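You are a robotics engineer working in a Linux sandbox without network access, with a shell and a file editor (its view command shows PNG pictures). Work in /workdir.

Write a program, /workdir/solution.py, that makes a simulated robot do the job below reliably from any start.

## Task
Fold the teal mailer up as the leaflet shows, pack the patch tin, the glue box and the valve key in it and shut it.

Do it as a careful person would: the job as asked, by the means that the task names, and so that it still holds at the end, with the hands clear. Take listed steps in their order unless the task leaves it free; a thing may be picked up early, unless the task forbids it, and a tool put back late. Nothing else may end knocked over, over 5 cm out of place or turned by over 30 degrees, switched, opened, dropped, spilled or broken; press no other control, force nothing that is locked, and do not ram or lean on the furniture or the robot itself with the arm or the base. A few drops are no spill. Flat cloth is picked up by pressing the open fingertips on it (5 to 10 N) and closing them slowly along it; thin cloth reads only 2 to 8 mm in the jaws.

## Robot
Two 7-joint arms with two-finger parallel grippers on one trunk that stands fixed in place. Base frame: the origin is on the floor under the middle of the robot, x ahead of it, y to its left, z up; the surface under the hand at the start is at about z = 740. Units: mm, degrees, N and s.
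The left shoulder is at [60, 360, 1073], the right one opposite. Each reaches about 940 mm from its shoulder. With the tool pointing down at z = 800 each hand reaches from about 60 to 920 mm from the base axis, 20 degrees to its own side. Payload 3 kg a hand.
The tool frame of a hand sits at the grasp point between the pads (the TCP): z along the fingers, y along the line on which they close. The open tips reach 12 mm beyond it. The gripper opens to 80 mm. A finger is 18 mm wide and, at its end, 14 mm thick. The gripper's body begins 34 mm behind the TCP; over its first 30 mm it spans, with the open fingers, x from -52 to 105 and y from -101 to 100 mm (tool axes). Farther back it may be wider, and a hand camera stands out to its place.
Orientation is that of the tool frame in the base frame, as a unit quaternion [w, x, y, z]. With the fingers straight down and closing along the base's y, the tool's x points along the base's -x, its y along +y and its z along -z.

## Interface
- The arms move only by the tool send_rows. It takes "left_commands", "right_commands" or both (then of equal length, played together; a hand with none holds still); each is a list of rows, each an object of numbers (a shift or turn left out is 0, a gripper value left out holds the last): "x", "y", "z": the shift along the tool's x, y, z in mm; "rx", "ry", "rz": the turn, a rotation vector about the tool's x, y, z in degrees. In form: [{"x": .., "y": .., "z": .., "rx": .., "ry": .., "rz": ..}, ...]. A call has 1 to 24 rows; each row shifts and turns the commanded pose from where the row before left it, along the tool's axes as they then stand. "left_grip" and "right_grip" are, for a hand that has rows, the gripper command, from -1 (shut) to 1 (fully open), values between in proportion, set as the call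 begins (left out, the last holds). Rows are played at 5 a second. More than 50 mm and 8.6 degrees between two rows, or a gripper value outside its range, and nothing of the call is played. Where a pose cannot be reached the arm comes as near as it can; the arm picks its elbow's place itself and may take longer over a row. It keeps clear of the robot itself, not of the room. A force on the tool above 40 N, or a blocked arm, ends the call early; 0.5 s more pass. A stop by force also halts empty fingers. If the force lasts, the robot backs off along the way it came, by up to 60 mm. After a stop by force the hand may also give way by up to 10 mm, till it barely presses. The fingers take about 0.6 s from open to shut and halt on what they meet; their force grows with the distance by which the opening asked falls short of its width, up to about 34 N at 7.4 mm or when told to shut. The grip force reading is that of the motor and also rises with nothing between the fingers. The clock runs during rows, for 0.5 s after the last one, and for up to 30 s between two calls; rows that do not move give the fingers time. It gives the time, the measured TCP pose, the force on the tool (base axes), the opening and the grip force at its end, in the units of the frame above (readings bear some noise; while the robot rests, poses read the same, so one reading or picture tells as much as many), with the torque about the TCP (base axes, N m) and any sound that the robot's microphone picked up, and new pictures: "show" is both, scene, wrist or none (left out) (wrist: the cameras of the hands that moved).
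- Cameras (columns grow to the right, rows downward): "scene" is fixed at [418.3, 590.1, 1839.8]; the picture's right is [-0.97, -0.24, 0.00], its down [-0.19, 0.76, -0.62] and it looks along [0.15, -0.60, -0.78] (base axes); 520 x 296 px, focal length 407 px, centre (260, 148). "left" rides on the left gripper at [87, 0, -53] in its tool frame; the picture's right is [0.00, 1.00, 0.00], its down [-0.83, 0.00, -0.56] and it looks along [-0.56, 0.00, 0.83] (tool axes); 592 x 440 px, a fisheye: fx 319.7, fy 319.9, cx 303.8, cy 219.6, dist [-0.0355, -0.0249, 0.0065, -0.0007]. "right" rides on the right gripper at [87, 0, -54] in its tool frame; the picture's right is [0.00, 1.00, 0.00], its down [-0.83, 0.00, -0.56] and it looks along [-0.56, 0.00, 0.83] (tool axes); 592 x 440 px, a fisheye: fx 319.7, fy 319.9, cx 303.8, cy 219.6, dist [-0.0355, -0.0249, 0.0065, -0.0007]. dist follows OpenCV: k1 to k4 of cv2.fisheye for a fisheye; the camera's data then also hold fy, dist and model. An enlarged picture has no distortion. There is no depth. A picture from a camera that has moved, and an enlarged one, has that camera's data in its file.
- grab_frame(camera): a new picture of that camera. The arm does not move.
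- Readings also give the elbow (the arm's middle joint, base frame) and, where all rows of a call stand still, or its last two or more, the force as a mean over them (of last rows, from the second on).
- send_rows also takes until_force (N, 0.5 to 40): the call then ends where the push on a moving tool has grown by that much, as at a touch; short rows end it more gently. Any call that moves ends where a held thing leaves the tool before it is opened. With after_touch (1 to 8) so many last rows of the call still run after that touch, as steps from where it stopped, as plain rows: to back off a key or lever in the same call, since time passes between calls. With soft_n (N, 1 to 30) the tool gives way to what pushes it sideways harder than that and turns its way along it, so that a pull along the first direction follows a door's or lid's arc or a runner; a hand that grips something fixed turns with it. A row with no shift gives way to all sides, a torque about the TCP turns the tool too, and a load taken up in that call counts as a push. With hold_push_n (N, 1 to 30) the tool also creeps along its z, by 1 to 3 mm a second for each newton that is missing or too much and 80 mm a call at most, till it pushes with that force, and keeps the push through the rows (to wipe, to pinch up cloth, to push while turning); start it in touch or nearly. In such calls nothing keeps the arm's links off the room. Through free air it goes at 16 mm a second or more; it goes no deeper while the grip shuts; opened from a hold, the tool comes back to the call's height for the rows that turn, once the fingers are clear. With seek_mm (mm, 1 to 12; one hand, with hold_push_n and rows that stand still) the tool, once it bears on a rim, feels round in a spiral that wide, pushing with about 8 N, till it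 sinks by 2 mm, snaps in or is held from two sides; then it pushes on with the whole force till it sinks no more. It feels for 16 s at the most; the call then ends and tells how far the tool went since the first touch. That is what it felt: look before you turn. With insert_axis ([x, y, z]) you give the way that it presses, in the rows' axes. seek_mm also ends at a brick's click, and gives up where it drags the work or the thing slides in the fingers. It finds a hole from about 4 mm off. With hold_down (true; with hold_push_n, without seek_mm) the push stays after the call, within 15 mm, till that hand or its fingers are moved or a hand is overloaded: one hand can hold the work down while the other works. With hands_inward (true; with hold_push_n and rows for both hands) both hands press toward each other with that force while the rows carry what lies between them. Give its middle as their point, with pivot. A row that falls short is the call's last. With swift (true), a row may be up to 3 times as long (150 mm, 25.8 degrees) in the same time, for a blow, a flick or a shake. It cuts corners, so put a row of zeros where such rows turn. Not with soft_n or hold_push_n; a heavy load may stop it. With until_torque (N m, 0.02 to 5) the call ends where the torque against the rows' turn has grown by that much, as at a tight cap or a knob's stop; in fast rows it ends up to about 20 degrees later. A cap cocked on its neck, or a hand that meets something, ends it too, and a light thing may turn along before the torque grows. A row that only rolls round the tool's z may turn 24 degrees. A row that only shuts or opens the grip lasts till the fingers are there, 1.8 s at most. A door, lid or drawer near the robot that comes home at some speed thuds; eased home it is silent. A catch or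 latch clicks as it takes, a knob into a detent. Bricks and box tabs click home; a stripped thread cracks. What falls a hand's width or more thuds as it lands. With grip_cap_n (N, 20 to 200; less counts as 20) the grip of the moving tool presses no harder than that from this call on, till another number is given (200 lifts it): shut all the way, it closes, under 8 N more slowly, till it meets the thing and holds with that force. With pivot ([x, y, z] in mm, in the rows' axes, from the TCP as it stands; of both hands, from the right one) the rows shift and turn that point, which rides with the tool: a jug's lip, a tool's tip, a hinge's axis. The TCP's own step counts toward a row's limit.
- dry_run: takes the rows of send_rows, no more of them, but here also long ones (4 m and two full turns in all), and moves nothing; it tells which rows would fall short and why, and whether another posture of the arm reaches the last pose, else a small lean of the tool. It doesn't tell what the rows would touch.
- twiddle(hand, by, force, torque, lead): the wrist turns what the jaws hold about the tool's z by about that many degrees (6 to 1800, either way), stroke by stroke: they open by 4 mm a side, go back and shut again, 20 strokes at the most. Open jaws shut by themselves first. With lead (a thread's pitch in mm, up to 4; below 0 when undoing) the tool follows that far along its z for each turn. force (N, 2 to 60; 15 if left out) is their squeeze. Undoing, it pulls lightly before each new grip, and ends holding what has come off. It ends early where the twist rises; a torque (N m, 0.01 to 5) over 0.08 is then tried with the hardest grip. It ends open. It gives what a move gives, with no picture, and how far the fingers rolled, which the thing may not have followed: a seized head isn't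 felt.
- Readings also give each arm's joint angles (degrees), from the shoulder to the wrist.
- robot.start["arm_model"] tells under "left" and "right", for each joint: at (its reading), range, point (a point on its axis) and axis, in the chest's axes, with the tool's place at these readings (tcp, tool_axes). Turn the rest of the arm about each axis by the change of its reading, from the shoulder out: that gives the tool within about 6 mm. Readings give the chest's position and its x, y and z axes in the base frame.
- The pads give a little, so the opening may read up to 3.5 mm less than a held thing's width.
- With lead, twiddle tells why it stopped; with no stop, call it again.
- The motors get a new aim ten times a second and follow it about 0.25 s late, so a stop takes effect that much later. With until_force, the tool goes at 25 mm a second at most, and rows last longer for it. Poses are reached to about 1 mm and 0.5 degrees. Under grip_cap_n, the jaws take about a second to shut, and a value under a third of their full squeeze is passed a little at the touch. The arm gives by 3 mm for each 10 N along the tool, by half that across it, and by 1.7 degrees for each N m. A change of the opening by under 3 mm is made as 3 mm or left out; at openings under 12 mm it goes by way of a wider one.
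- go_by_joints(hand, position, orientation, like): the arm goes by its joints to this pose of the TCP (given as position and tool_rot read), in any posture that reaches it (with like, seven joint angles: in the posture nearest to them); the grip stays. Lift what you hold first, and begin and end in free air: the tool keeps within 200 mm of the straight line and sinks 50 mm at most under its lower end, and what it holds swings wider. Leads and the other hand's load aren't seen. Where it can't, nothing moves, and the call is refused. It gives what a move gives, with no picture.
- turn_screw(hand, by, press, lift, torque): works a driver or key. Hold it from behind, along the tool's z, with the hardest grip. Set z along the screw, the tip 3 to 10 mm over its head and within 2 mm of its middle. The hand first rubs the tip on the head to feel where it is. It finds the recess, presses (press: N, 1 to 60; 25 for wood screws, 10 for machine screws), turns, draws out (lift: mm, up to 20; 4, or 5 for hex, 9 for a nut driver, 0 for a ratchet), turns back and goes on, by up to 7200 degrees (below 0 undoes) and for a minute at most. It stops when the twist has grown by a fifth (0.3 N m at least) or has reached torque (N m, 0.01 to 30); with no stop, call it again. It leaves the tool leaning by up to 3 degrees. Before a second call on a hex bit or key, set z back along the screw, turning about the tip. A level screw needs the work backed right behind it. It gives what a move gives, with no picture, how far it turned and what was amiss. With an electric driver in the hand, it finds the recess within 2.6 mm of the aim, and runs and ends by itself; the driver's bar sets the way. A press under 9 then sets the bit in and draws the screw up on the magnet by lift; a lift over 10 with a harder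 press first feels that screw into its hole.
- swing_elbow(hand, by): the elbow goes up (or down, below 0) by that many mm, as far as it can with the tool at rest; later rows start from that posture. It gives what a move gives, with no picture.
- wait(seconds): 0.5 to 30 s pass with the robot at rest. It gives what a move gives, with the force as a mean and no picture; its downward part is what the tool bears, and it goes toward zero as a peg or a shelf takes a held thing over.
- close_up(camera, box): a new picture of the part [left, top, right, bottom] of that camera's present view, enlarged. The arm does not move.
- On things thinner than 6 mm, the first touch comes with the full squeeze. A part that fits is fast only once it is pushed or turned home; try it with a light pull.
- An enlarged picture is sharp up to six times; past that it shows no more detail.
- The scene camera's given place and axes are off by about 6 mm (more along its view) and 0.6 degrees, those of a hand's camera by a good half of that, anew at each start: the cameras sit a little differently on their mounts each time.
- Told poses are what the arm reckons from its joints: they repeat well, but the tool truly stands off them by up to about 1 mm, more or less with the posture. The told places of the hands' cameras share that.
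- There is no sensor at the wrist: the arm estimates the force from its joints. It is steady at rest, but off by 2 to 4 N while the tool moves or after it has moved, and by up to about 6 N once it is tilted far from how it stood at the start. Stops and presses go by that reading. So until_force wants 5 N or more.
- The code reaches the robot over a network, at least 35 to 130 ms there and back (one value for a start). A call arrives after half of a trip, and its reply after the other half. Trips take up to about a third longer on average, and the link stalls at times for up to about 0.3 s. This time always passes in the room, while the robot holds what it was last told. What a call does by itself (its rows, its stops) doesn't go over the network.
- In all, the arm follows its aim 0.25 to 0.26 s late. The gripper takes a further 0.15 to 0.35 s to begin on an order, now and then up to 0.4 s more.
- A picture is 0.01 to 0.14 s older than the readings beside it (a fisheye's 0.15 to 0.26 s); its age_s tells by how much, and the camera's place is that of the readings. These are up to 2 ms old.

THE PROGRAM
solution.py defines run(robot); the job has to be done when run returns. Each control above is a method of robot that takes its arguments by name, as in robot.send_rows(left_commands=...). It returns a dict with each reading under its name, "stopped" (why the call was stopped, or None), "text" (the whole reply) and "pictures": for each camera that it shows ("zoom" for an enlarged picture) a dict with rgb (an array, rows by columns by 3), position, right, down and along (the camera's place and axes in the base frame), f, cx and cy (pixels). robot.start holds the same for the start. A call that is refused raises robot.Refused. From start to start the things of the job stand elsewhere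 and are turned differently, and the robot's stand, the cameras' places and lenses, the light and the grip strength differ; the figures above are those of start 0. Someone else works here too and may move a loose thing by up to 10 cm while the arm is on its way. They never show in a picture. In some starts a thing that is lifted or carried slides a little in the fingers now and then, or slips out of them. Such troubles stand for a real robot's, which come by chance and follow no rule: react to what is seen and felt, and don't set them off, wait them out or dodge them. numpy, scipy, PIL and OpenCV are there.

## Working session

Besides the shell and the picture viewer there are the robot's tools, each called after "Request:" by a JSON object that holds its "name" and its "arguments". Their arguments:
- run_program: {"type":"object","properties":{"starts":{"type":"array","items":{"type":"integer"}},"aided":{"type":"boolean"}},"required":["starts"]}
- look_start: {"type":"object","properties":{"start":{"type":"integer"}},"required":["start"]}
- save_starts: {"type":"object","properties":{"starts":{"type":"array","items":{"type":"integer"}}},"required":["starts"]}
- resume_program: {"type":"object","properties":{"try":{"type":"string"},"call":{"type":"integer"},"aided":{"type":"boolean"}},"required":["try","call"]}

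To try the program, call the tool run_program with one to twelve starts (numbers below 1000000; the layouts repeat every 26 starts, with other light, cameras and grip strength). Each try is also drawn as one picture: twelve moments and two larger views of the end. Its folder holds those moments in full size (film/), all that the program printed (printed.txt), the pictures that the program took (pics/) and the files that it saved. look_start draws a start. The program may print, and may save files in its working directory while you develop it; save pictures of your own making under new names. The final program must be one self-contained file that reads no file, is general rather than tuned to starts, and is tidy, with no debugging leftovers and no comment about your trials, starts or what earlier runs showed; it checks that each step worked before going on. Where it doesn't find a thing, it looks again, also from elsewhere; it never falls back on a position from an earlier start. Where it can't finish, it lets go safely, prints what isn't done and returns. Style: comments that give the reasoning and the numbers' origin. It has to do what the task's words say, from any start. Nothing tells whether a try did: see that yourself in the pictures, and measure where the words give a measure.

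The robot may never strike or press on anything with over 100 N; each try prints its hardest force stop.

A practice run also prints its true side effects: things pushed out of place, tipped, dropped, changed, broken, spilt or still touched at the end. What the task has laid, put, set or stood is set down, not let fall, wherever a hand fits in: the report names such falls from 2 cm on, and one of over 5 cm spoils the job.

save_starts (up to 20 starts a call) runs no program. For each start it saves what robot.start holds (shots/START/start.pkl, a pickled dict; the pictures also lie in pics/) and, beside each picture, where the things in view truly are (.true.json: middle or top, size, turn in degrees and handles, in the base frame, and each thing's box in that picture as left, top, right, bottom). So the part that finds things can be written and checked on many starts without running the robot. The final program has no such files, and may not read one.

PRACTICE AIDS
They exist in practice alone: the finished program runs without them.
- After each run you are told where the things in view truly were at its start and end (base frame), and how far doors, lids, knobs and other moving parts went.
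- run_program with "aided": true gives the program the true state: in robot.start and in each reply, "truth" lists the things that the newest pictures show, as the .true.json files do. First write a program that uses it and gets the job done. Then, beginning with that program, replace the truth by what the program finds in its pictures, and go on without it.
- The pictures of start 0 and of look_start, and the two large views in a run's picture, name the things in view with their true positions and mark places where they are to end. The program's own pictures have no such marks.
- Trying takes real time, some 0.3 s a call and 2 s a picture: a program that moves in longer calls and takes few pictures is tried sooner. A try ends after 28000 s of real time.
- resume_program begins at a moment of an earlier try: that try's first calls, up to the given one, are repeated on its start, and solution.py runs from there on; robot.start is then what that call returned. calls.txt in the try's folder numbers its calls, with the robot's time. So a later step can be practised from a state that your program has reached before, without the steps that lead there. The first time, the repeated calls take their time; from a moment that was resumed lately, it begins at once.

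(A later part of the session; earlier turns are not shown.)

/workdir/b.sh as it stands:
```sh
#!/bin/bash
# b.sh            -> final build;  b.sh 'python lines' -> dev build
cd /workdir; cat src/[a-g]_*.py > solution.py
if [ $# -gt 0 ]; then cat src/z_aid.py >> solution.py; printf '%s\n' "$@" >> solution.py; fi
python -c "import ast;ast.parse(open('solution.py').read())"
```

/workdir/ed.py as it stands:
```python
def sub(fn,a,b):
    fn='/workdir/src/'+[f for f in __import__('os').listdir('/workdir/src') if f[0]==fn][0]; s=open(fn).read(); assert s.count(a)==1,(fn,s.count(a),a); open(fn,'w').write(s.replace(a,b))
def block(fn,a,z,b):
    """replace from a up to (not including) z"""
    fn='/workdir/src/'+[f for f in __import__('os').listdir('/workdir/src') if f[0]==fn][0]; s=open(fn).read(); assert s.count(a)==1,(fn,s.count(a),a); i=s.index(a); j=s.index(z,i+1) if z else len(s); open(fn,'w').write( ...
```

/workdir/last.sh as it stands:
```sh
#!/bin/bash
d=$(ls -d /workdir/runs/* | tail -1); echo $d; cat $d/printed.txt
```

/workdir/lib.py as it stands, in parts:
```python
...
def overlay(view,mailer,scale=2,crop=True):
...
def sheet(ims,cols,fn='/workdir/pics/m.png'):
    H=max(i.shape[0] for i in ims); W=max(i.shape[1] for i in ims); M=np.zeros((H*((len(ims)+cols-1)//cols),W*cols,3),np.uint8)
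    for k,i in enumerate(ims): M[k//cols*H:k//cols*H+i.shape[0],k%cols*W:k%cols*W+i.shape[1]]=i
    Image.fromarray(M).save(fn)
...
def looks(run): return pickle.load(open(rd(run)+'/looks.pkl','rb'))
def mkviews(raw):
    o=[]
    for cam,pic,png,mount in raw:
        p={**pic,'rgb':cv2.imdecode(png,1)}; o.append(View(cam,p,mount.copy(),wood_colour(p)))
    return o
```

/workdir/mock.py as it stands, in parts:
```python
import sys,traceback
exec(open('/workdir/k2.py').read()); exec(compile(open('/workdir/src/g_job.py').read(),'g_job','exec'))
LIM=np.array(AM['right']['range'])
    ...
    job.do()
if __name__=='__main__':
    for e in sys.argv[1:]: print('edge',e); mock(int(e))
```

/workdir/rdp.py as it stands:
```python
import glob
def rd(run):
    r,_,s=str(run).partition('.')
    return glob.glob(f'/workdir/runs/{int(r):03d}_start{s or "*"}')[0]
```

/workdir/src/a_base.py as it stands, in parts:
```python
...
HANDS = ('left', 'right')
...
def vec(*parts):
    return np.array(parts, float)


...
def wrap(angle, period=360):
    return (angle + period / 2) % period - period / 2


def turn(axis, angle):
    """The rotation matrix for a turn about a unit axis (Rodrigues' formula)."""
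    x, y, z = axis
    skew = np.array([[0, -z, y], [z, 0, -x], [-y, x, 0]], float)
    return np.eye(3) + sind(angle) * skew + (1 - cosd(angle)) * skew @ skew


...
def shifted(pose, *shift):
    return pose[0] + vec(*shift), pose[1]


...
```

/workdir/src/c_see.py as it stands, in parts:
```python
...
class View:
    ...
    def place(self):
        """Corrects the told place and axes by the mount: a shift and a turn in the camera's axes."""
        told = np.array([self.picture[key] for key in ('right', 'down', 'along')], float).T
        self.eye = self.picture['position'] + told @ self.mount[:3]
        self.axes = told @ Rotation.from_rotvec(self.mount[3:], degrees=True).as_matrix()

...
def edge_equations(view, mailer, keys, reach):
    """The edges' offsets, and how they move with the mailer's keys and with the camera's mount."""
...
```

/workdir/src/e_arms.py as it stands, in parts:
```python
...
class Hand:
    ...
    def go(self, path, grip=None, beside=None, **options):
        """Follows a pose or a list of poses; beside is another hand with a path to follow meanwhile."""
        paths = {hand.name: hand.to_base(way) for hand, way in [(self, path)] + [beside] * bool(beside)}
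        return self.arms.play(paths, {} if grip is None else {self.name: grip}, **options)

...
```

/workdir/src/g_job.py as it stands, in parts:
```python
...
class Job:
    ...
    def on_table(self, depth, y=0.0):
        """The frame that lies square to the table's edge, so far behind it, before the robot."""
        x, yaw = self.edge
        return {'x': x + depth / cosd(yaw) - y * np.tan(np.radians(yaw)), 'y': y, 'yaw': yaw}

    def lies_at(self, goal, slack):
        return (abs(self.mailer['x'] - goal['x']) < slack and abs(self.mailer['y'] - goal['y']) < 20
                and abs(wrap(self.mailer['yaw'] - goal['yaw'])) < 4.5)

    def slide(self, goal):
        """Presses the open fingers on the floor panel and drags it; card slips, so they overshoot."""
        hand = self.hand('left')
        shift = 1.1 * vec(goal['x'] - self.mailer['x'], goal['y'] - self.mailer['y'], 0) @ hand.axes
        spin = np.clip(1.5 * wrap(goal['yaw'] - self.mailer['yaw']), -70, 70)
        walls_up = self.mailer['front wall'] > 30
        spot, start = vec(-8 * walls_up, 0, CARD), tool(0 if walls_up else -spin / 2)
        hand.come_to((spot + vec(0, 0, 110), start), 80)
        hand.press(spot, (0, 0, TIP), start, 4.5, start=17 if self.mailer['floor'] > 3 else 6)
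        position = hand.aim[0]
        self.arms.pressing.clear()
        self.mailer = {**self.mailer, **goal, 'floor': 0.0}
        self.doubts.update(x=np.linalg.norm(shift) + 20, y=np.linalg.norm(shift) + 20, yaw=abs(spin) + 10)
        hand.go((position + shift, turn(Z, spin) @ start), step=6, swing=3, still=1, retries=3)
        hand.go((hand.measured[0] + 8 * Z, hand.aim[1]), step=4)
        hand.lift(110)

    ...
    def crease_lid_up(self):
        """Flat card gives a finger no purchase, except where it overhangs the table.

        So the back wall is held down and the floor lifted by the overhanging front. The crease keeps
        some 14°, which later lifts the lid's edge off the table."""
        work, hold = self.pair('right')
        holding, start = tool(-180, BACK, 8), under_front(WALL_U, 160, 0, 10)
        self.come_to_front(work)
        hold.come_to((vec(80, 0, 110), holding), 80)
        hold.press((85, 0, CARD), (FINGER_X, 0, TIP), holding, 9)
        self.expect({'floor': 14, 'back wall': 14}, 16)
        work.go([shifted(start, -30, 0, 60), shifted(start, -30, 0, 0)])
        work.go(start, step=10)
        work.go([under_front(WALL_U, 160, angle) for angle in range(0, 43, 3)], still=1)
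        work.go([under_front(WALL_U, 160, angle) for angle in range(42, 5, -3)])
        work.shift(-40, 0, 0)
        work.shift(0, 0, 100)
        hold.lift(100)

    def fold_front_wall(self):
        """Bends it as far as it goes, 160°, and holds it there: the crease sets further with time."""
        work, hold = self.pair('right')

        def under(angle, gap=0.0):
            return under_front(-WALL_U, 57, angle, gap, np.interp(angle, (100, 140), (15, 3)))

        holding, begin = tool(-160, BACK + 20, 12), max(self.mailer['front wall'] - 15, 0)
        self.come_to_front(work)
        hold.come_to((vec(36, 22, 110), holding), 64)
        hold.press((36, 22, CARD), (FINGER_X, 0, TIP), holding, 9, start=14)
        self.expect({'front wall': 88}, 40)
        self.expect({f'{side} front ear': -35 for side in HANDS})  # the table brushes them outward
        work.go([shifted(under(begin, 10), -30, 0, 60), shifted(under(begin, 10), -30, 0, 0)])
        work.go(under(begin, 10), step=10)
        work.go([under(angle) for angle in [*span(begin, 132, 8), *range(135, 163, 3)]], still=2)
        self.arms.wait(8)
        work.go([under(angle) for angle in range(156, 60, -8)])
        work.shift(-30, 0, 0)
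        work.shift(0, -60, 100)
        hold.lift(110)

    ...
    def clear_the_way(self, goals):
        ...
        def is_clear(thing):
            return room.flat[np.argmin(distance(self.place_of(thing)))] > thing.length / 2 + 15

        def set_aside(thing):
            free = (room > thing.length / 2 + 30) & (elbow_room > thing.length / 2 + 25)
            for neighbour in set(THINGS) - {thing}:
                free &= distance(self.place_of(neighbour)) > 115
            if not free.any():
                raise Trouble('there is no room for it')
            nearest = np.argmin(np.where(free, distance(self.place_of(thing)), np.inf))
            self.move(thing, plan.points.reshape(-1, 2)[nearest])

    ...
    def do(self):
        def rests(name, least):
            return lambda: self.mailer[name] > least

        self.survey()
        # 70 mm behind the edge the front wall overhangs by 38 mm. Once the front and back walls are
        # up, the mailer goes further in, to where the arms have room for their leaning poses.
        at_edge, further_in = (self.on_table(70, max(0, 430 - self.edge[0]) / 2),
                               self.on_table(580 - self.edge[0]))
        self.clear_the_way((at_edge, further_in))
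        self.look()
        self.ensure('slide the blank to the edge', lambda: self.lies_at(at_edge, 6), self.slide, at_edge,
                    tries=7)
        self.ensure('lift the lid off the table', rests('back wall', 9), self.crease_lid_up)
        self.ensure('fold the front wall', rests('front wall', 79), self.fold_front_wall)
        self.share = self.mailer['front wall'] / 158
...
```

```bash
cd /workdir && python - <<'E'
from ed import *
block('g','    def lies_at(self','''        walls_up =''','''    def lies_at(self, goal, slack):
        return (abs(self.mailer['x'] - goal['x']) < slack and abs(self.mailer['y'] - goal['y']) < 20
                and abs(wrap(self.mailer['yaw'] - goal['yaw'])) < 4.5)

    def slide(self, goal):
        """Presses the open fingers on the floor panel and drags it; card slips, so they overshoot."""
        hand = self.hand('left')
        shift = 1.1 * vec(goal['x'] - self.mailer['x'], goal['y'] - self.mailer['y'], 0) @ hand.axes
        spin = np.clip(1.3 * wrap(goal['yaw'] - self.mailer['yaw']), -70, 70)
        # The card turns only while it slides, by 1° in 8 mm; loops of 15 mm radius lengthen the way.
        loops = max(0, round((8 * abs(spin) - np.linalg.norm(shift)) / 94 + 0.2))
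''')
sub('g','''        hand.go((position + shift, turn(Z, spin) @ start), step=6, swing=3, still=1, retries=3)
''','''        hand.go([(position + part * shift + 15 * (turn(Z, 360 * loops * part) @ X - X),
                  turn(Z, part * spin) @ start) for part in np.linspace(0, 1, 12 * loops + 2)[1:]],
                step=9, swing=3, still=1, retries=3)
''')
s=open('src/g_job.py').read()
s=s.replace("shifted(start, -30, 0, 60), shifted(start, -30, 0, 0)","shifted(start, -18, 0, 60), shifted(start, -18, 0, 0)").replace("shifted(under(begin, 10), -30, 0, 60), shifted(under(begin, 10), -30, 0, 0)","shifted(under(begin, 10), -18, 0, 60), shifted(under(begin, 10), -18, 0, 0)")
s=s.replace("work.shift(-40, 0, 0)","work.shift(-22, 0, 0)").replace("self.on_table(70,","self.on_table(79,").replace("70 mm behind the edge the front wall overhangs by 38 mm","79 mm behind the edge the front wall overhangs by 30 mm")
s=s.replace("thing.length / 2 + 15","thing.length / 2 + 22").replace("(room > thing.length / 2 + 30)","(room > thing.length / 2 + 36)")
open('src/g_job.py','w').write(s)
E
./b.sh 'USE_TRUTH=True'
```

```text
(no output)
```

Request:
{"name": "run_program", "arguments": {"starts": [1], "aided": true}}

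```text
start 1: the program ran to its end; ended at 1024 s after 595 calls; force stops 4, the hardest at 40 N; side effects: none; picture: runs/063_start1/film.png
truly, at the start (base frame, mm): teal mailer middle [470.0, -61.0, 742.0], turned -106.0 degrees; patch tin middle [402.0, 141.0, 748.0], turned 94.0 degrees; teal mailer inside top [474.0, -62.0, 743.0], turned -106.0 degrees; glue box middle [490.0, -323.0, 748.0], turned 66.0 degrees; valve key middle [446.0, -501.0, 748.0], turned -4.0 degrees; teal mailer left lid wing middle [651.0, -11.0, 741.0], turned to 0.0 degrees (shut 90.0, open 0.0); teal mailer left back ear middle [576.0, 20.0, 741.0], turned to 0.0 degrees (shut 90.0, open 0.0); teal mailer left wall top middle [511.0, 83.0, 742.0], turned to -0.0 degrees (shut 90.0, open 0.0); teal mailer left outer wall middle [502.0, 52.0, 742.0], turned to 0.0 degrees (shut 90.0, open 0.0); teal mailer left inner wall middle [520.0, 113.0, 742.0], turned to -0.0 degrees (shut 90.0, open 0.0); teal mailer lid middle [624.0, -105.0, 741.0], turned to 0.0 degrees (shut 90.0, open 0.0); teal mailer back wall middle [548.0, -83.0, 741.0], turned to -0.0 degrees (shut 90.0, open 0.0); teal mailer tuck flap middle [696.0, -125.0, 741.0], turned to 0.0 degrees (shut 90.0, open 0.0); teal mailer left front ear middle [424.0, 64.0, 742.0], turned to 0.0 degrees (shut 90.0, open 0.0); leaflet middle [912.0, -58.0, 873.0], turned -87.0 degrees; teal mailer right lid wing middle [597.0, -199.0, 741.0], turned to 0.0 degrees (shut 90.0, open 0.0)
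truly, at the end (base frame, mm): teal mailer middle [577.0, 2.0, 741.0], turned -86.0 degrees; patch tin middle [589.0, -2.0, 751.0], turned 127.0 degrees; teal mailer inside top [581.0, 2.0, 743.0], turned -86.0 degrees; glue box middle [579.0, 38.0, 751.0], turned 3.0 degrees; valve key middle [584.0, -46.0, 751.0], turned 2.0 degrees; teal mailer left lid wing middle [624.0, 103.0, 850.0], turned to 0.4 degrees (shut 90.0, open 0.0); teal mailer right lid wing middle [636.0, -93.0, 850.0], turned to 0.9 degrees (shut 90.0, open 0.0); teal mailer right wall top middle [582.0, -83.0, 800.0], turned to 84.7 degrees (shut 90.0, open 0.0); teal mailer left wall top middle [572.0, 87.0, 800.0], turned to 83.0 degrees (shut 90.0, open 0.0); teal mailer right outer wall middle [583.0, -87.0, 771.0], turned to 89.5 degrees (shut 90.0, open 0.0); teal mailer left outer wall middle [572.0, 90.0, 771.0], turned to 89.5 degrees (shut 90.0, open 0.0); teal mailer right inner wall middle [582.0, -80.0, 772.0], turned to 94.6 degrees (shut 90.0, open 0.0); teal mailer left inner wall middle [572.0, 83.0, 772.0], turned to 96.3 degrees (shut 90.0, open 0.0); teal mailer tuck flap middle [631.0, 5.0, 925.0], turned to -0.0 degrees (shut 90.0, open 0.0); teal mailer lid middle [630.0, 5.0, 849.0], turned to -0.2 degrees (shut 90.0, open 0.0); teal mailer front wall middle [525.0, -2.0, 770.0], turned to 89.3 degrees (shut 90.0, open 0.0)
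truly, parts that move: teal mailer left lid wing turns from 90 (shut) to 0 (open) degrees: 0 at the start, 0 to 0.4 on the way, 0.4 at the end; teal mailer left back ear turns from 90 (shut) to 0 (open) degrees: 0 at the start, -6.9 to 90 on the way, 89.4 at the end; teal mailer left wall top turns from 90 (shut) to 0 (open) degrees: -0 at the start, -0.1 to 96.2 on the way, 83 at the end; teal mailer left outer wall turns from 90 (shut) to 0 (open) degrees: 0 at the start, 0 to 90.4 on the way, 89.5 at the end; teal mailer left inner wall turns from 90 (shut) to 0 (open) degrees: -0 at the start, -0 to 110.9 on the way, 96.3 at the end; teal mailer lid turns from 90 (shut) to 0 (open) degrees: 0 at the start, -0.2 to 14.2 on the way, -0.2 at the end; teal mailer back wall turns from 90 (shut) to 0 (open) degrees: -0 at the start, -0 to 89.4 on the way, 89.4 at the end; teal mailer tuck flap turns from 90 (shut) to 0 (open) degrees: 0 at the start, -0.3 to 1.4 on the way, -0 at the end
:1362 heard: click
  L21 n368 q0.63 (577,2,3) err [ 2.4 -2.6  0.5] rfe=89(-0) rt=85(-8) ri=95(+35)
  L22 glue box None 
@ pack glue box n368 724s
@ take glue box n368 724s
  L23 glue box [ 532.9 -420.1  245.5] err [ 0.9  1.9 -0.5]
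  L24 held glue box slid [-0.6  1.   0.5] (array([-1.9, -0.5,  0. ]), 0)
  L25 n391 q0.66 (577,2,3) err [ 2.9 -2.4  0.5] 
  L26 glue box [578.8  37.1 184. ] err [-0.2 -1.9  1. ]
  L27 valve key None 
@ pack valve key n391 761s
@ take valve key n391 761s
  L28 valve key [ 448.6 -500.5  176.5] err [2.6 0.5 0.5]
  L29 held valve key slid [-0.5 -0.  -1. ] (array([-3.2, -0.6,  0. ]), 0)
  L30 n414 q0.66 (577,2,3) err [ 3.  -2.9  0.6] 
  L31 valve key [583.  -42.3 184. ] err [ 0.  -0.3  1. ]
  L32 patch tin None 
@ pack patch tin n414 800s
@ take patch tin n414 800s
  L33 patch tin [403.5 340.    0. ] err [ 1.5 -1.   0. ]
  L34 held patch tin slid [-7.  -2.1  0. ] (array([-1.2,  1.5, -1. ]), 0)
  L35 n437 q0.65 (577,2,3) err [ 2.8 -2.9  0.6] 
  L36 patch tin None 
@ pack patch tin n437 837s
@ take patch tin n437 837s
  L37 patch tin None 
  L38 patch tin [589.  -1.   0.] err [0. 1. 0.]
  L39 patch tin None 
pack the patch tin: it is no longer where it was
  L40 n473 q0.65 (577,2,4) err [ 2.5 -3.  -0. ] 
  L41 patch tin None 
@ pack patch tin n473 879s
@ take patch tin n473 879s
  L42 patch tin [589.5  -3.    0. ] err [ 0.5 -1.   0. ]
  L43 patch tin None 
pack the patch tin: it is no longer where it was
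  L44 n498 q0.64 (577,2,4) err [ 1.9 -3.  -0. ] 
  L45 patch tin None 
@ pack patch tin n498 909s
@ take patch tin n498 909s
  L46 patch tin None 
  L47 patch tin [589.   -2.5   0. ] err [ 0.  -0.5  0. ]
  L48 patch tin None 
pack the patch tin: it is no longer where it was
  L49 n534 q0.65 (577,2,4) err [ 2.1 -3.  -0.1] 
  L50 patch tin None 
@ pack patch tin n534 951s
@ take patch tin n534 951s
  L51 patch tin None 
  L52 patch tin [589.   -2.5   0. ] err [ 0.  -0.5  0. ]
  L53 patch tin None 
pack the patch tin: it is no longer where it was
  L54 n570 q0.65 (577,2,4) err [ 1.9 -3.1  0. ] 
  L55 patch tin None 
@ pack patch tin n570 992s
@ take patch tin n570 992s
  L56 patch tin [589.   -1.5   0. ] err [0.  0.5 0. ]
  L57 patch tin None 
pack the patch tin: it is no longer where it was
  L58 n595 q0.65 (577,2,4) err [ 2.1 -2.7  0. ] 
  L59 patch tin None 
Not done: could not pack the patch tin
END {'patch tin': ([589.0, -2.0, 751.0], 127.0, 0), 'glue box': ([579.0, 38.0, 751.0], 3.0, 0), 'valve key': ([584.0, -46.0, 751.0], 2.0, 0)}
```

```bash
cd /workdir && ./last.sh | sed -n '13,62p' | cut -c1-170; cat > t17.py <<'E'
exec(open('/workdir/lib.py').read())
import sys
L=looks(sys.argv[1]); ims=[]
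for i in sys.argv[2:]:
    l=L[int(i)]
    for v in mkviews(l['views']):
        ims.append(overlay(v,l['est']) if l['kind']=='look' else v.picture['rgb'])
sheet(ims,min(4,len(ims)) if max(i.shape[1] for i in ims)<480 else 3 if len(ims)>4 else 2)
E
python t17.py 63 35 34 39
```

```text
  ! 57 move:1540 stopped in row 6 (left hand): changed by as much as was asked; the commanded pose now lies on the row's line, as far along as the tool got
  L7 n67 q0.92 (470,-61,-16) err [ 0.3 -0.5  0.2] 
  L8 n73 q0.92 (470,-61,-16) err [ 0.2 -0.4  0.2] 
@ slide  n73 125s
  L9 n89 q0.92 (431,15,-7) err [ 0.1 -0.3  0.1] 
@ slide  n89 155s
  L10 n104 q0.92 (428,32,-2) err [-0.  -0.4  0. ] 
@ crease_lid_up  n104 182s
  L11 n126 q0.93 (428,31,-2) err [-0.  -0.2 -0. ] tip=13(+1)
@ fold_front_wall  n126 228s
  ! 140 fold_front_wall:1240 right hand out of reach: row 3 (row 3: the arm would meet the robot's body; short by 22.0 mm and 0.0 degrees)
fold the front wall: a pose is out of reach
  ! 142 let_go:1162 right hand out of reach: row 1 (row 1: the arm would meet the robot's body; short by 20.0 mm and 0.0 degrees)
right hand: a pose is out of reach
  L12 n152 q0.91 (435,27,-0) err [ 0.6 -0.3  0.2] F=88(-1) lfe=-18(+2) rfe=-18(+0)
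@ fold_back_wall  n152 293s
  ! 161 fold_back_wall:1256 stopped in row 24 (left hand): passed its limit at 40 N
  L13 n182 q0.85 (433,27,2) err [ 0.9 -1.2 -0.1] tip=0(+2) lid=1(+1)
@ slide  n182 363s
  ! 187 slide:1190 stopped in row 3 (left hand): passed its limit at 40 N
  ! 188 slide:1190 stopped in row 5 (left hand): passed its limit at 40 N
  ! 189 slide:1190 stopped in row 6 (left hand): passed its limit at 40 N
  L14 n201 q0.84 (560,9,4) err [ 1.2 -0.8 -0.1] 
@ slide  n201 398s
  L15 n216 q0.80 (578,3,3) err [ 1.2 -0.8 -0.1] 
@ fold_ears right n216 425s
  L16 n252 q0.74 (578,4,3) err [ 0.9 -1.4 -0.1] rfe=90(+6) rbe=71(+4)
@ fold_ears left n252 495s
  L17 n288 q0.76 (578,3,3) err [ 0.8 -0.7  0.2] lfe=90(+2) lbe=71(+3)
@ fold_side_wall left n288 561s
  L18 n307 q0.85 (573,1,3) err [ 0.8 -3.6  0.1] B=84(+1)
@ roll_flap left n307 603s
  ! 315 roll_flap:1362 heard: click
  L19 n328 q0.68 (575,2,3) err [ 1.1 -1.9  0. ] lfe=89(+0) lbe=89(+0) lo=90(+3) lt=83(-78) li=96(+36)
@ fold_side_wall right n328 643s
  L20 n347 q0.79 (576,2,3) err [ 1.8  2.9 -0.1] B=88(+0)
@ roll_flap right n347 684s
  ! 355 roll_flap:1362 heard: click
  L21 n368 q0.63 (577,2,3) err [ 2.4 -2.6  0.5] rfe=89(-0) rt=85(-8) ri=95(+35)
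  L22 glue box None 
@ pack glue box n368 724s
@ take glue box n368 724s
  L23 glue box [ 532.9 -420.1  245.5] err [ 0.9  1.9 -0.5]
  L24 held glue box slid [-0.6  1.   0.5] (array([-1.9, -0.5,  0. ]), 0)
  L25 n391 q0.66 (577,2,3) err [ 2.9 -2.4  0.5] 
  L26 glue box [578.8  37.1 184. ] err [-0.2 -1.9  1. ]
  L27 valve key None 
@ pack valve key n391 761s
@ take valve key n391 761s
  L28 valve key [ 448.6 -500.5  176.5] err [2.6 0.5 0.5]
```

View /workdir/pics/m.png

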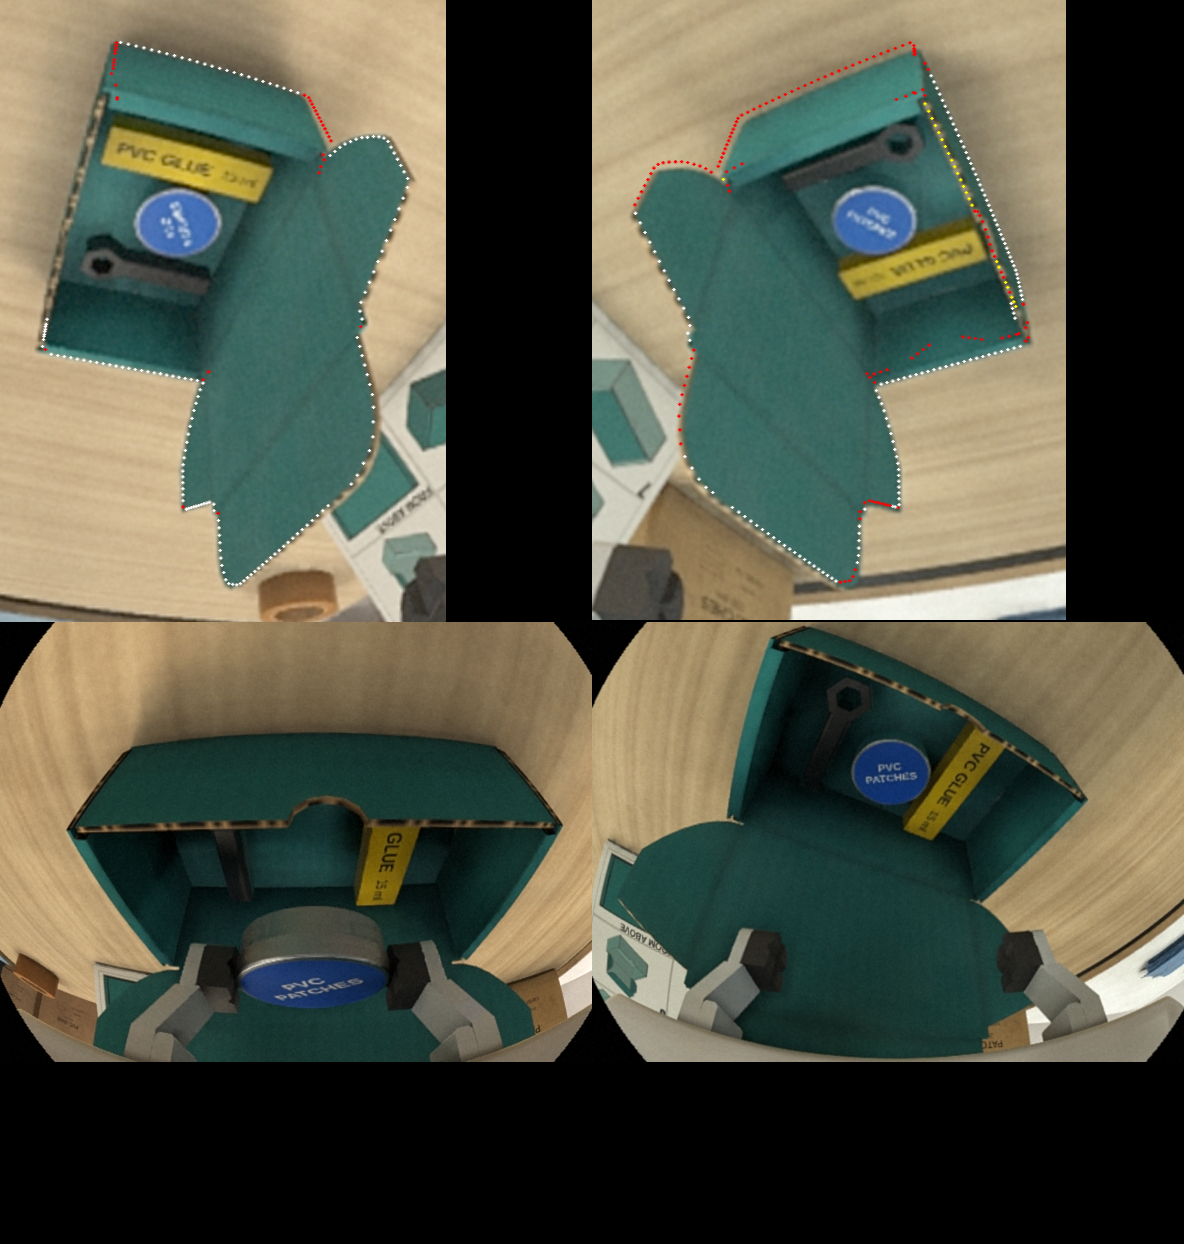

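```bash
cd /workdir && cat > t18.py <<'E'
exec(open('/workdir/lib.py').read())
import sys
L=looks(sys.argv[1]); S=[(i,l) for i,l in enumerate(L) if l['kind'] in('look','cal') and l['truth']]
def state(l): return {**l['est'],**l.get('prior',{}),**l['truth']}
def solve(items,cam,extra=False):
    mount=np.zeros(6); V=[]
    for i,l in items:
        for v in mkviews(l['views']):
            if v.camera==cam: v.mount=mount; v.place(); V.append((i,v,state(l)))
    for reach in (12,8,5,3,3):
        E=[edge_equations(v,m,['x'],reach) for _,v,m in V]; o=np.concatenate([e[0] for e in E]); J=np.vstack([e[2] for e in E]); ok=~np.isnan(o); o=o[ok]; J=np.c_[J[ok],np.ones(ok.sum())*extra]; d=np.zeros(7)
        for _ in range(4):
            w=1/(1+((o-J@d)/(.3*reach))**2); d=np.linalg.solve((J.T*w)@J+1e-3*np.eye(7),(J.T*w)@o)
        mount+=d[:6]
        for _,v,_ in V: v.place()
    return mount,d[6],np.mean(abs(o-J@d)<1),V
if __name__=='__main__':
  for cam in HANDS:
    print(cam,'used',[v[3] for v in L[0]['views'] if v[0]==cam][0])
    for name,items in (('cal',S[:1]),('flat looks',S[1:6]),('box',S[-8:-4]),('all',S[:1]+S[1::2])):
        for ex in (0,1):
            m,b,q,V=solve(items,cam,ex); print('  ',name,m,'bias %.2f q %.2f'%(b,q))
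E
python t18.py 63
```

```text
left used [-3.47 -3.31  8.21 -0.05  0.44  0.12]
   cal [-3.03 -3.85  7.94 -0.08  0.33  0.31] bias 0.00 q 0.84
   cal [-3.02 -3.4   7.23 -0.02  0.34  0.31] bias 0.25 q 0.85
   flat looks [-1.38 -5.41  7.07 -0.11  0.26  0.25] bias 0.00 q 0.97
   flat looks [-1.34 -5.41  6.92 -0.11  0.26  0.25] bias 0.04 q 0.97
   box [ 1.37 -3.66  4.19  0.14 -0.19 -0.06] bias 0.00 q 0.86
   box [ 0.91 -2.01  7.91  0.48  0.06 -0.27] bias -0.83 q 0.91
   all [-0.45 -3.69  5.6   0.06  0.11  0.13] bias 0.00 q 0.75
   all [-0.58 -3.48  4.87  0.06  0.12  0.14] bias 0.23 q 0.75
right used [ 1.8  -3.15 -2.06 -0.18  0.26 -0.23]
   cal [ 1.22 -4.52 -2.28 -0.31  0.44  0.05] bias 0.00 q 0.75
   cal [ 0.77 -3.79 -3.84 -0.25  0.48  0.06] bias 0.52 q 0.76
   flat looks [ 1.76 -4.8  -2.46 -0.22  0.29 -0.03] bias 0.00 q 0.97
   flat looks [ 1.79 -4.76 -2.31 -0.2   0.28 -0.04] bias -0.04 q 0.98
   box [ 0.13 -1.43 -4.79  0.22  0.6   0.56] bias 0.00 q 0.89
   box [ 0.04 -1.49 -4.92  0.21  0.62  0.55] bias 0.05 q 0.89
   all [ 0.71 -3.65 -3.87 -0.13  0.48  0.03] bias 0.00 q 0.79
   all [ 0.6  -3.59 -4.5  -0.15  0.49  0.04] bias 0.21 q 0.80
```

```bash
cd /workdir && wc -l src/*.py && cat src/a_base.py src/b_card.py
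```

```text
   73 src/a_base.py
  126 src/b_card.py
  302 src/c_see.py
   82 src/d_things.py
  232 src/e_arms.py
  177 src/f_poses.py
  622 src/g_job.py
  109 src/z_aid.py
 1723 total
"""Folds the teal mailer, packs the patch tin, the glue box and the valve key in it and shuts it.

The mailer is modelled as 17 stiff panels on hinges. Between the steps both hand cameras look at it
and the model is fitted to their pictures. The fit tells whether the last step worked, and it gives
the frame in which the next step is laid out.

Mailer frame: the origin lies on the table under the middle of the floor panel; u points to the lid,
v to the left, z up. Millimetres, degrees, newtons and seconds throughout. A pose is a pair
(position, rotation matrix) of a hand's TCP.
"""
import re

import cv2
import numpy as np
from scipy.optimize import least_squares
from scipy.spatial.transform import Rotation

HANDS = ('left', 'right')
TABLE = 740.0  # height of the table top in the base frame


class Trouble(Exception):
    """A step did not go as planned."""


# ---------------------------------------------------------------------------------------------
# Geometry
# ---------------------------------------------------------------------------------------------

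def vec(*parts):
    return np.array(parts, float)


X, Y, Z = np.eye(3)


def sind(angle):
    return np.sin(np.radians(angle))


def cosd(angle):
    return np.cos(np.radians(angle))


def wrap(angle, period=360):
    return (angle + period / 2) % period - period / 2


def turn(axis, angle):
    """The rotation matrix for a turn about a unit axis (Rodrigues' formula)."""
    x, y, z = axis
    skew = np.array([[0, -z, y], [z, 0, -x], [-y, x, 0]], float)
    return np.eye(3) + sind(angle) * skew + (1 - cosd(angle)) * skew @ skew


def span(start, end, step):
    """Even steps from start to end, both included, none longer than step."""
    return np.linspace(start, end, int(np.ceil(abs(end - start) / step)) + 1)


def shifted(pose, *shift):
    return pose[0] + vec(*shift), pose[1]


def swung(pose, centre, rotation):
    return centre + rotation @ (pose[0] - centre), rotation @ pose[1]


def backed_off(pose, distance):
    """The pose that lies so far back along the fingers."""
    return pose[0] - distance * pose[1][:, 2], pose[1]


# ---------------------------------------------------------------------------------------------
# The mailer
# ---------------------------------------------------------------------------------------------

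# The die-cut as it lies flat, in (u, v), measured on enlarged pictures from above. Each panel has
# its parent, a point of its hinge, the hinge's axis (a positive angle folds it up) and its outline.
# The floor's "hinge" is the back crease: a half-folded blank may rest on its lid, front in the air.
CARD = 3.0  # thickness
WALL_U = 51.5  # the front and back creases lie at -u and +u
WALL_V = 88.0  # the side creases
LID_CREASE, TUCK_CREASE, TUCK_END = 109.0, 209.0, 259.0
EAR_CREASE, WING_CREASE, ROLL_CREASE, FLAP_END = 85.0, 77.0, 153.0, 207.5
EAR = [(54.5, 85), (54.5, 128), (58.5, 131.5), (91, 131.5), (104.5, 107.5), (106, 85)]
WING = [(112, 77), (114.5, 88), (122, 100), (133, 111), (146, 120), (154, 124), (184, 124),
        (201, 77)]
PANELS = {
    'floor': (None, (51.5, 0), Y, [(-51.5, -88), (51.5, -88), (51.5, 88), (-51.5, 88)]),
    'front wall': ('floor', (-51.5, 0), Y,
                   [(-51.5, -85.5), (-51.5, 85.5), (-108.5, 85.5), (-108.5, 12), (-100, 8.5),
                    (-96.5, 0), (-100, -8.5), (-108.5, -12), (-108.5, -85.5)]),
    'back wall': ('floor', (51.5, 0), -Y, [(51.5, -85.5), (109, -85.5), (109, 85.5), (51.5, 85.5)]),
    'lid': ('back wall', (109, 0), -Y, [(109, -77), (209, -77), (209, 77), (109, 77)]),
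    'tuck': ('lid', (209, 0), -Y,
             [(209, -71.5), (239, -71.5), (253, -65.5), (259, -51.5), (259, 51.5), (253, 65.5),
              (239, 71.5), (209, 71.5)]),
}
SIDE_PANELS = {  # those of the left side; the right side is their mirror image
    'front ear': ('front wall', 85, [(-u, v) for u, v in EAR]),
    'back ear': ('back wall', 85, EAR),
    'wing': ('lid', 77, WING),
    'outer wall': ('floor', 88, [(-52.5, 88), (52.5, 88), (52.5, 146), (-52.5, 146)]),
    'wall top': ('outer wall', 146, [(-48.5, 146), (48.5, 146), (48.5, 153), (-48.5, 153)]),
    'inner wall': ('wall top', 153, [(-48.3, 153), (48.3, 153), (45.3, 207.5), (-45.3, 207.5)]),
}
PANELS.update({
    f'{side} {name}': (f'{side} {parent}' if parent in SIDE_PANELS else parent, (0, sign * crease),
                       sign * X, [(u, sign * v) for u, v in outline])
    for side, sign in zip(HANDS, (1, -1))
    for name, (parent, crease, outline) in SIDE_PANELS.items()})


def placements(angles):
    """For each panel the (rotation, shift) from the flat blank to the mailer frame."""
    placed = {None: (np.eye(3), np.zeros(3))}
    for name, (parent, hinge, axis, _) in PANELS.items():
        outer, origin = placed[parent]
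        fold, hinge = turn(axis, angles.get(name, 0)), vec(*hinge, CARD / 2)
        placed[name] = outer @ fold, outer @ (hinge - fold @ hinge) + origin
    del placed[None]
    return placed


def panel_point(name, angles, u, v, z=CARD / 2):
    """Where a point of the flat blank is with these folds, and its panel's axes there.

    z = 0 is the outer face, and the third axis points from the outer face to the inner one."""
    axes, origin = placements(angles)[name]
    return axes @ vec(u, v, z) + origin, axes


def world_placements(mailer):
    """As placements, to the base frame; mailer holds 'x', 'y', 'yaw' and the hinges' angles."""
    yaw, origin = turn(Z, mailer['yaw']), vec(mailer['x'], mailer['y'], TABLE)
    return {name: (yaw @ axes, yaw @ shift + origin)
            for name, (axes, shift) in placements(mailer).items()}


def hangs_on(name, hinge):
    """Whether the panel moves when that hinge does."""
    return name is not None and (name == hinge or hangs_on(PANELS[name][0], hinge))


class Outline:
    """One panel's outline as sample points, and as a raster to look up what lies inside it."""
    SPACING = 4.0  # between samples: about three pixels, so that their noise is independent

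    def __init__(self, name):
        corners = np.array(PANELS[name][3], float)
        self.low = corners.min(0) - 1
        self.raster = np.zeros(np.int32(4 * (corners.max(0) + 1 - self.low))[::-1], np.uint8)
        cv2.fillPoly(self.raster, [np.int32(np.round(4 * (corners - self.low)))], 1)
        points, tangents, ring = [], [], []
        for a, b in zip(corners, np.roll(corners, -1, 0)):
            length = np.linalg.norm(b - a)
            count = max(1, int(length / self.SPACING))
            points += [a + (b - a) * (i + 0.5) / count for i in range(count)]
            tangents += [(b - a) / length] * count
            ring += [a + (b - a) * t for t in span(0, 1, 30 / length)[:-1]]  # a fisheye bends lines
        self.points, self.tangents = np.array(points), np.array(tangents)
        self.ring = np.c_[ring, np.full(len(ring), CARD / 2)]
        self.normals = self.tangents[:, ::-1] * (1, -1)
        self.normals[self.holds(self.points + 0.8 * self.normals)] *= -1

    def holds(self, points):
        col, row = np.round(4 * (points - self.low)).T
        within = (col >= 0) & (row >= 0) & (col < self.raster.shape[1]) & (row < self.raster.shape[0])
        result = np.zeros(len(points), bool)
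        result[within] = self.raster[np.int32(row[within]), np.int32(col[within])]
        return result

    def cut(self, others):
        """Which samples lie on a cut edge, which is brown, rather than on a crease."""
        return ~np.any([other.holds(self.points + 0.6 * self.normals) for other in others], axis=0)


OUTLINES = {name: Outline(name) for name in PANELS}
CUT_EDGES = {name: OUTLINES[name].cut([OUTLINES[other] for other in PANELS
                                       if PANELS[other][0] == name or PANELS[name][0] == other])
             for name in PANELS}


def cast(placed, eye, rays):
    """The distance at which each ray meets the mailer (inf if it doesn't), and if on a teal face."""
    depth, on_face = np.full(len(rays), np.inf), np.zeros(len(rays), bool)
    for name, (axes, origin) in placed.items():
        start, along = (eye - origin) @ axes, rays @ axes
        near = CARD if start[2] > CARD / 2 else 0.0
        # A ray that misses the near face and meets the middle or the far one went in by a cut edge.
        for level in (near, CARD / 2, CARD - near):
            reach = (level - start[2]) / np.where(abs(along[:, 2]) < 1e-6, 1e-6, along[:, 2])
            hit = (reach > 0) & (reach < depth)
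            hit &= OUTLINES[name].holds(start[:2] + reach[:, None] * along[:, :2])
            depth[hit], on_face[hit] = reach[hit], level == near
    return depth, on_face
```

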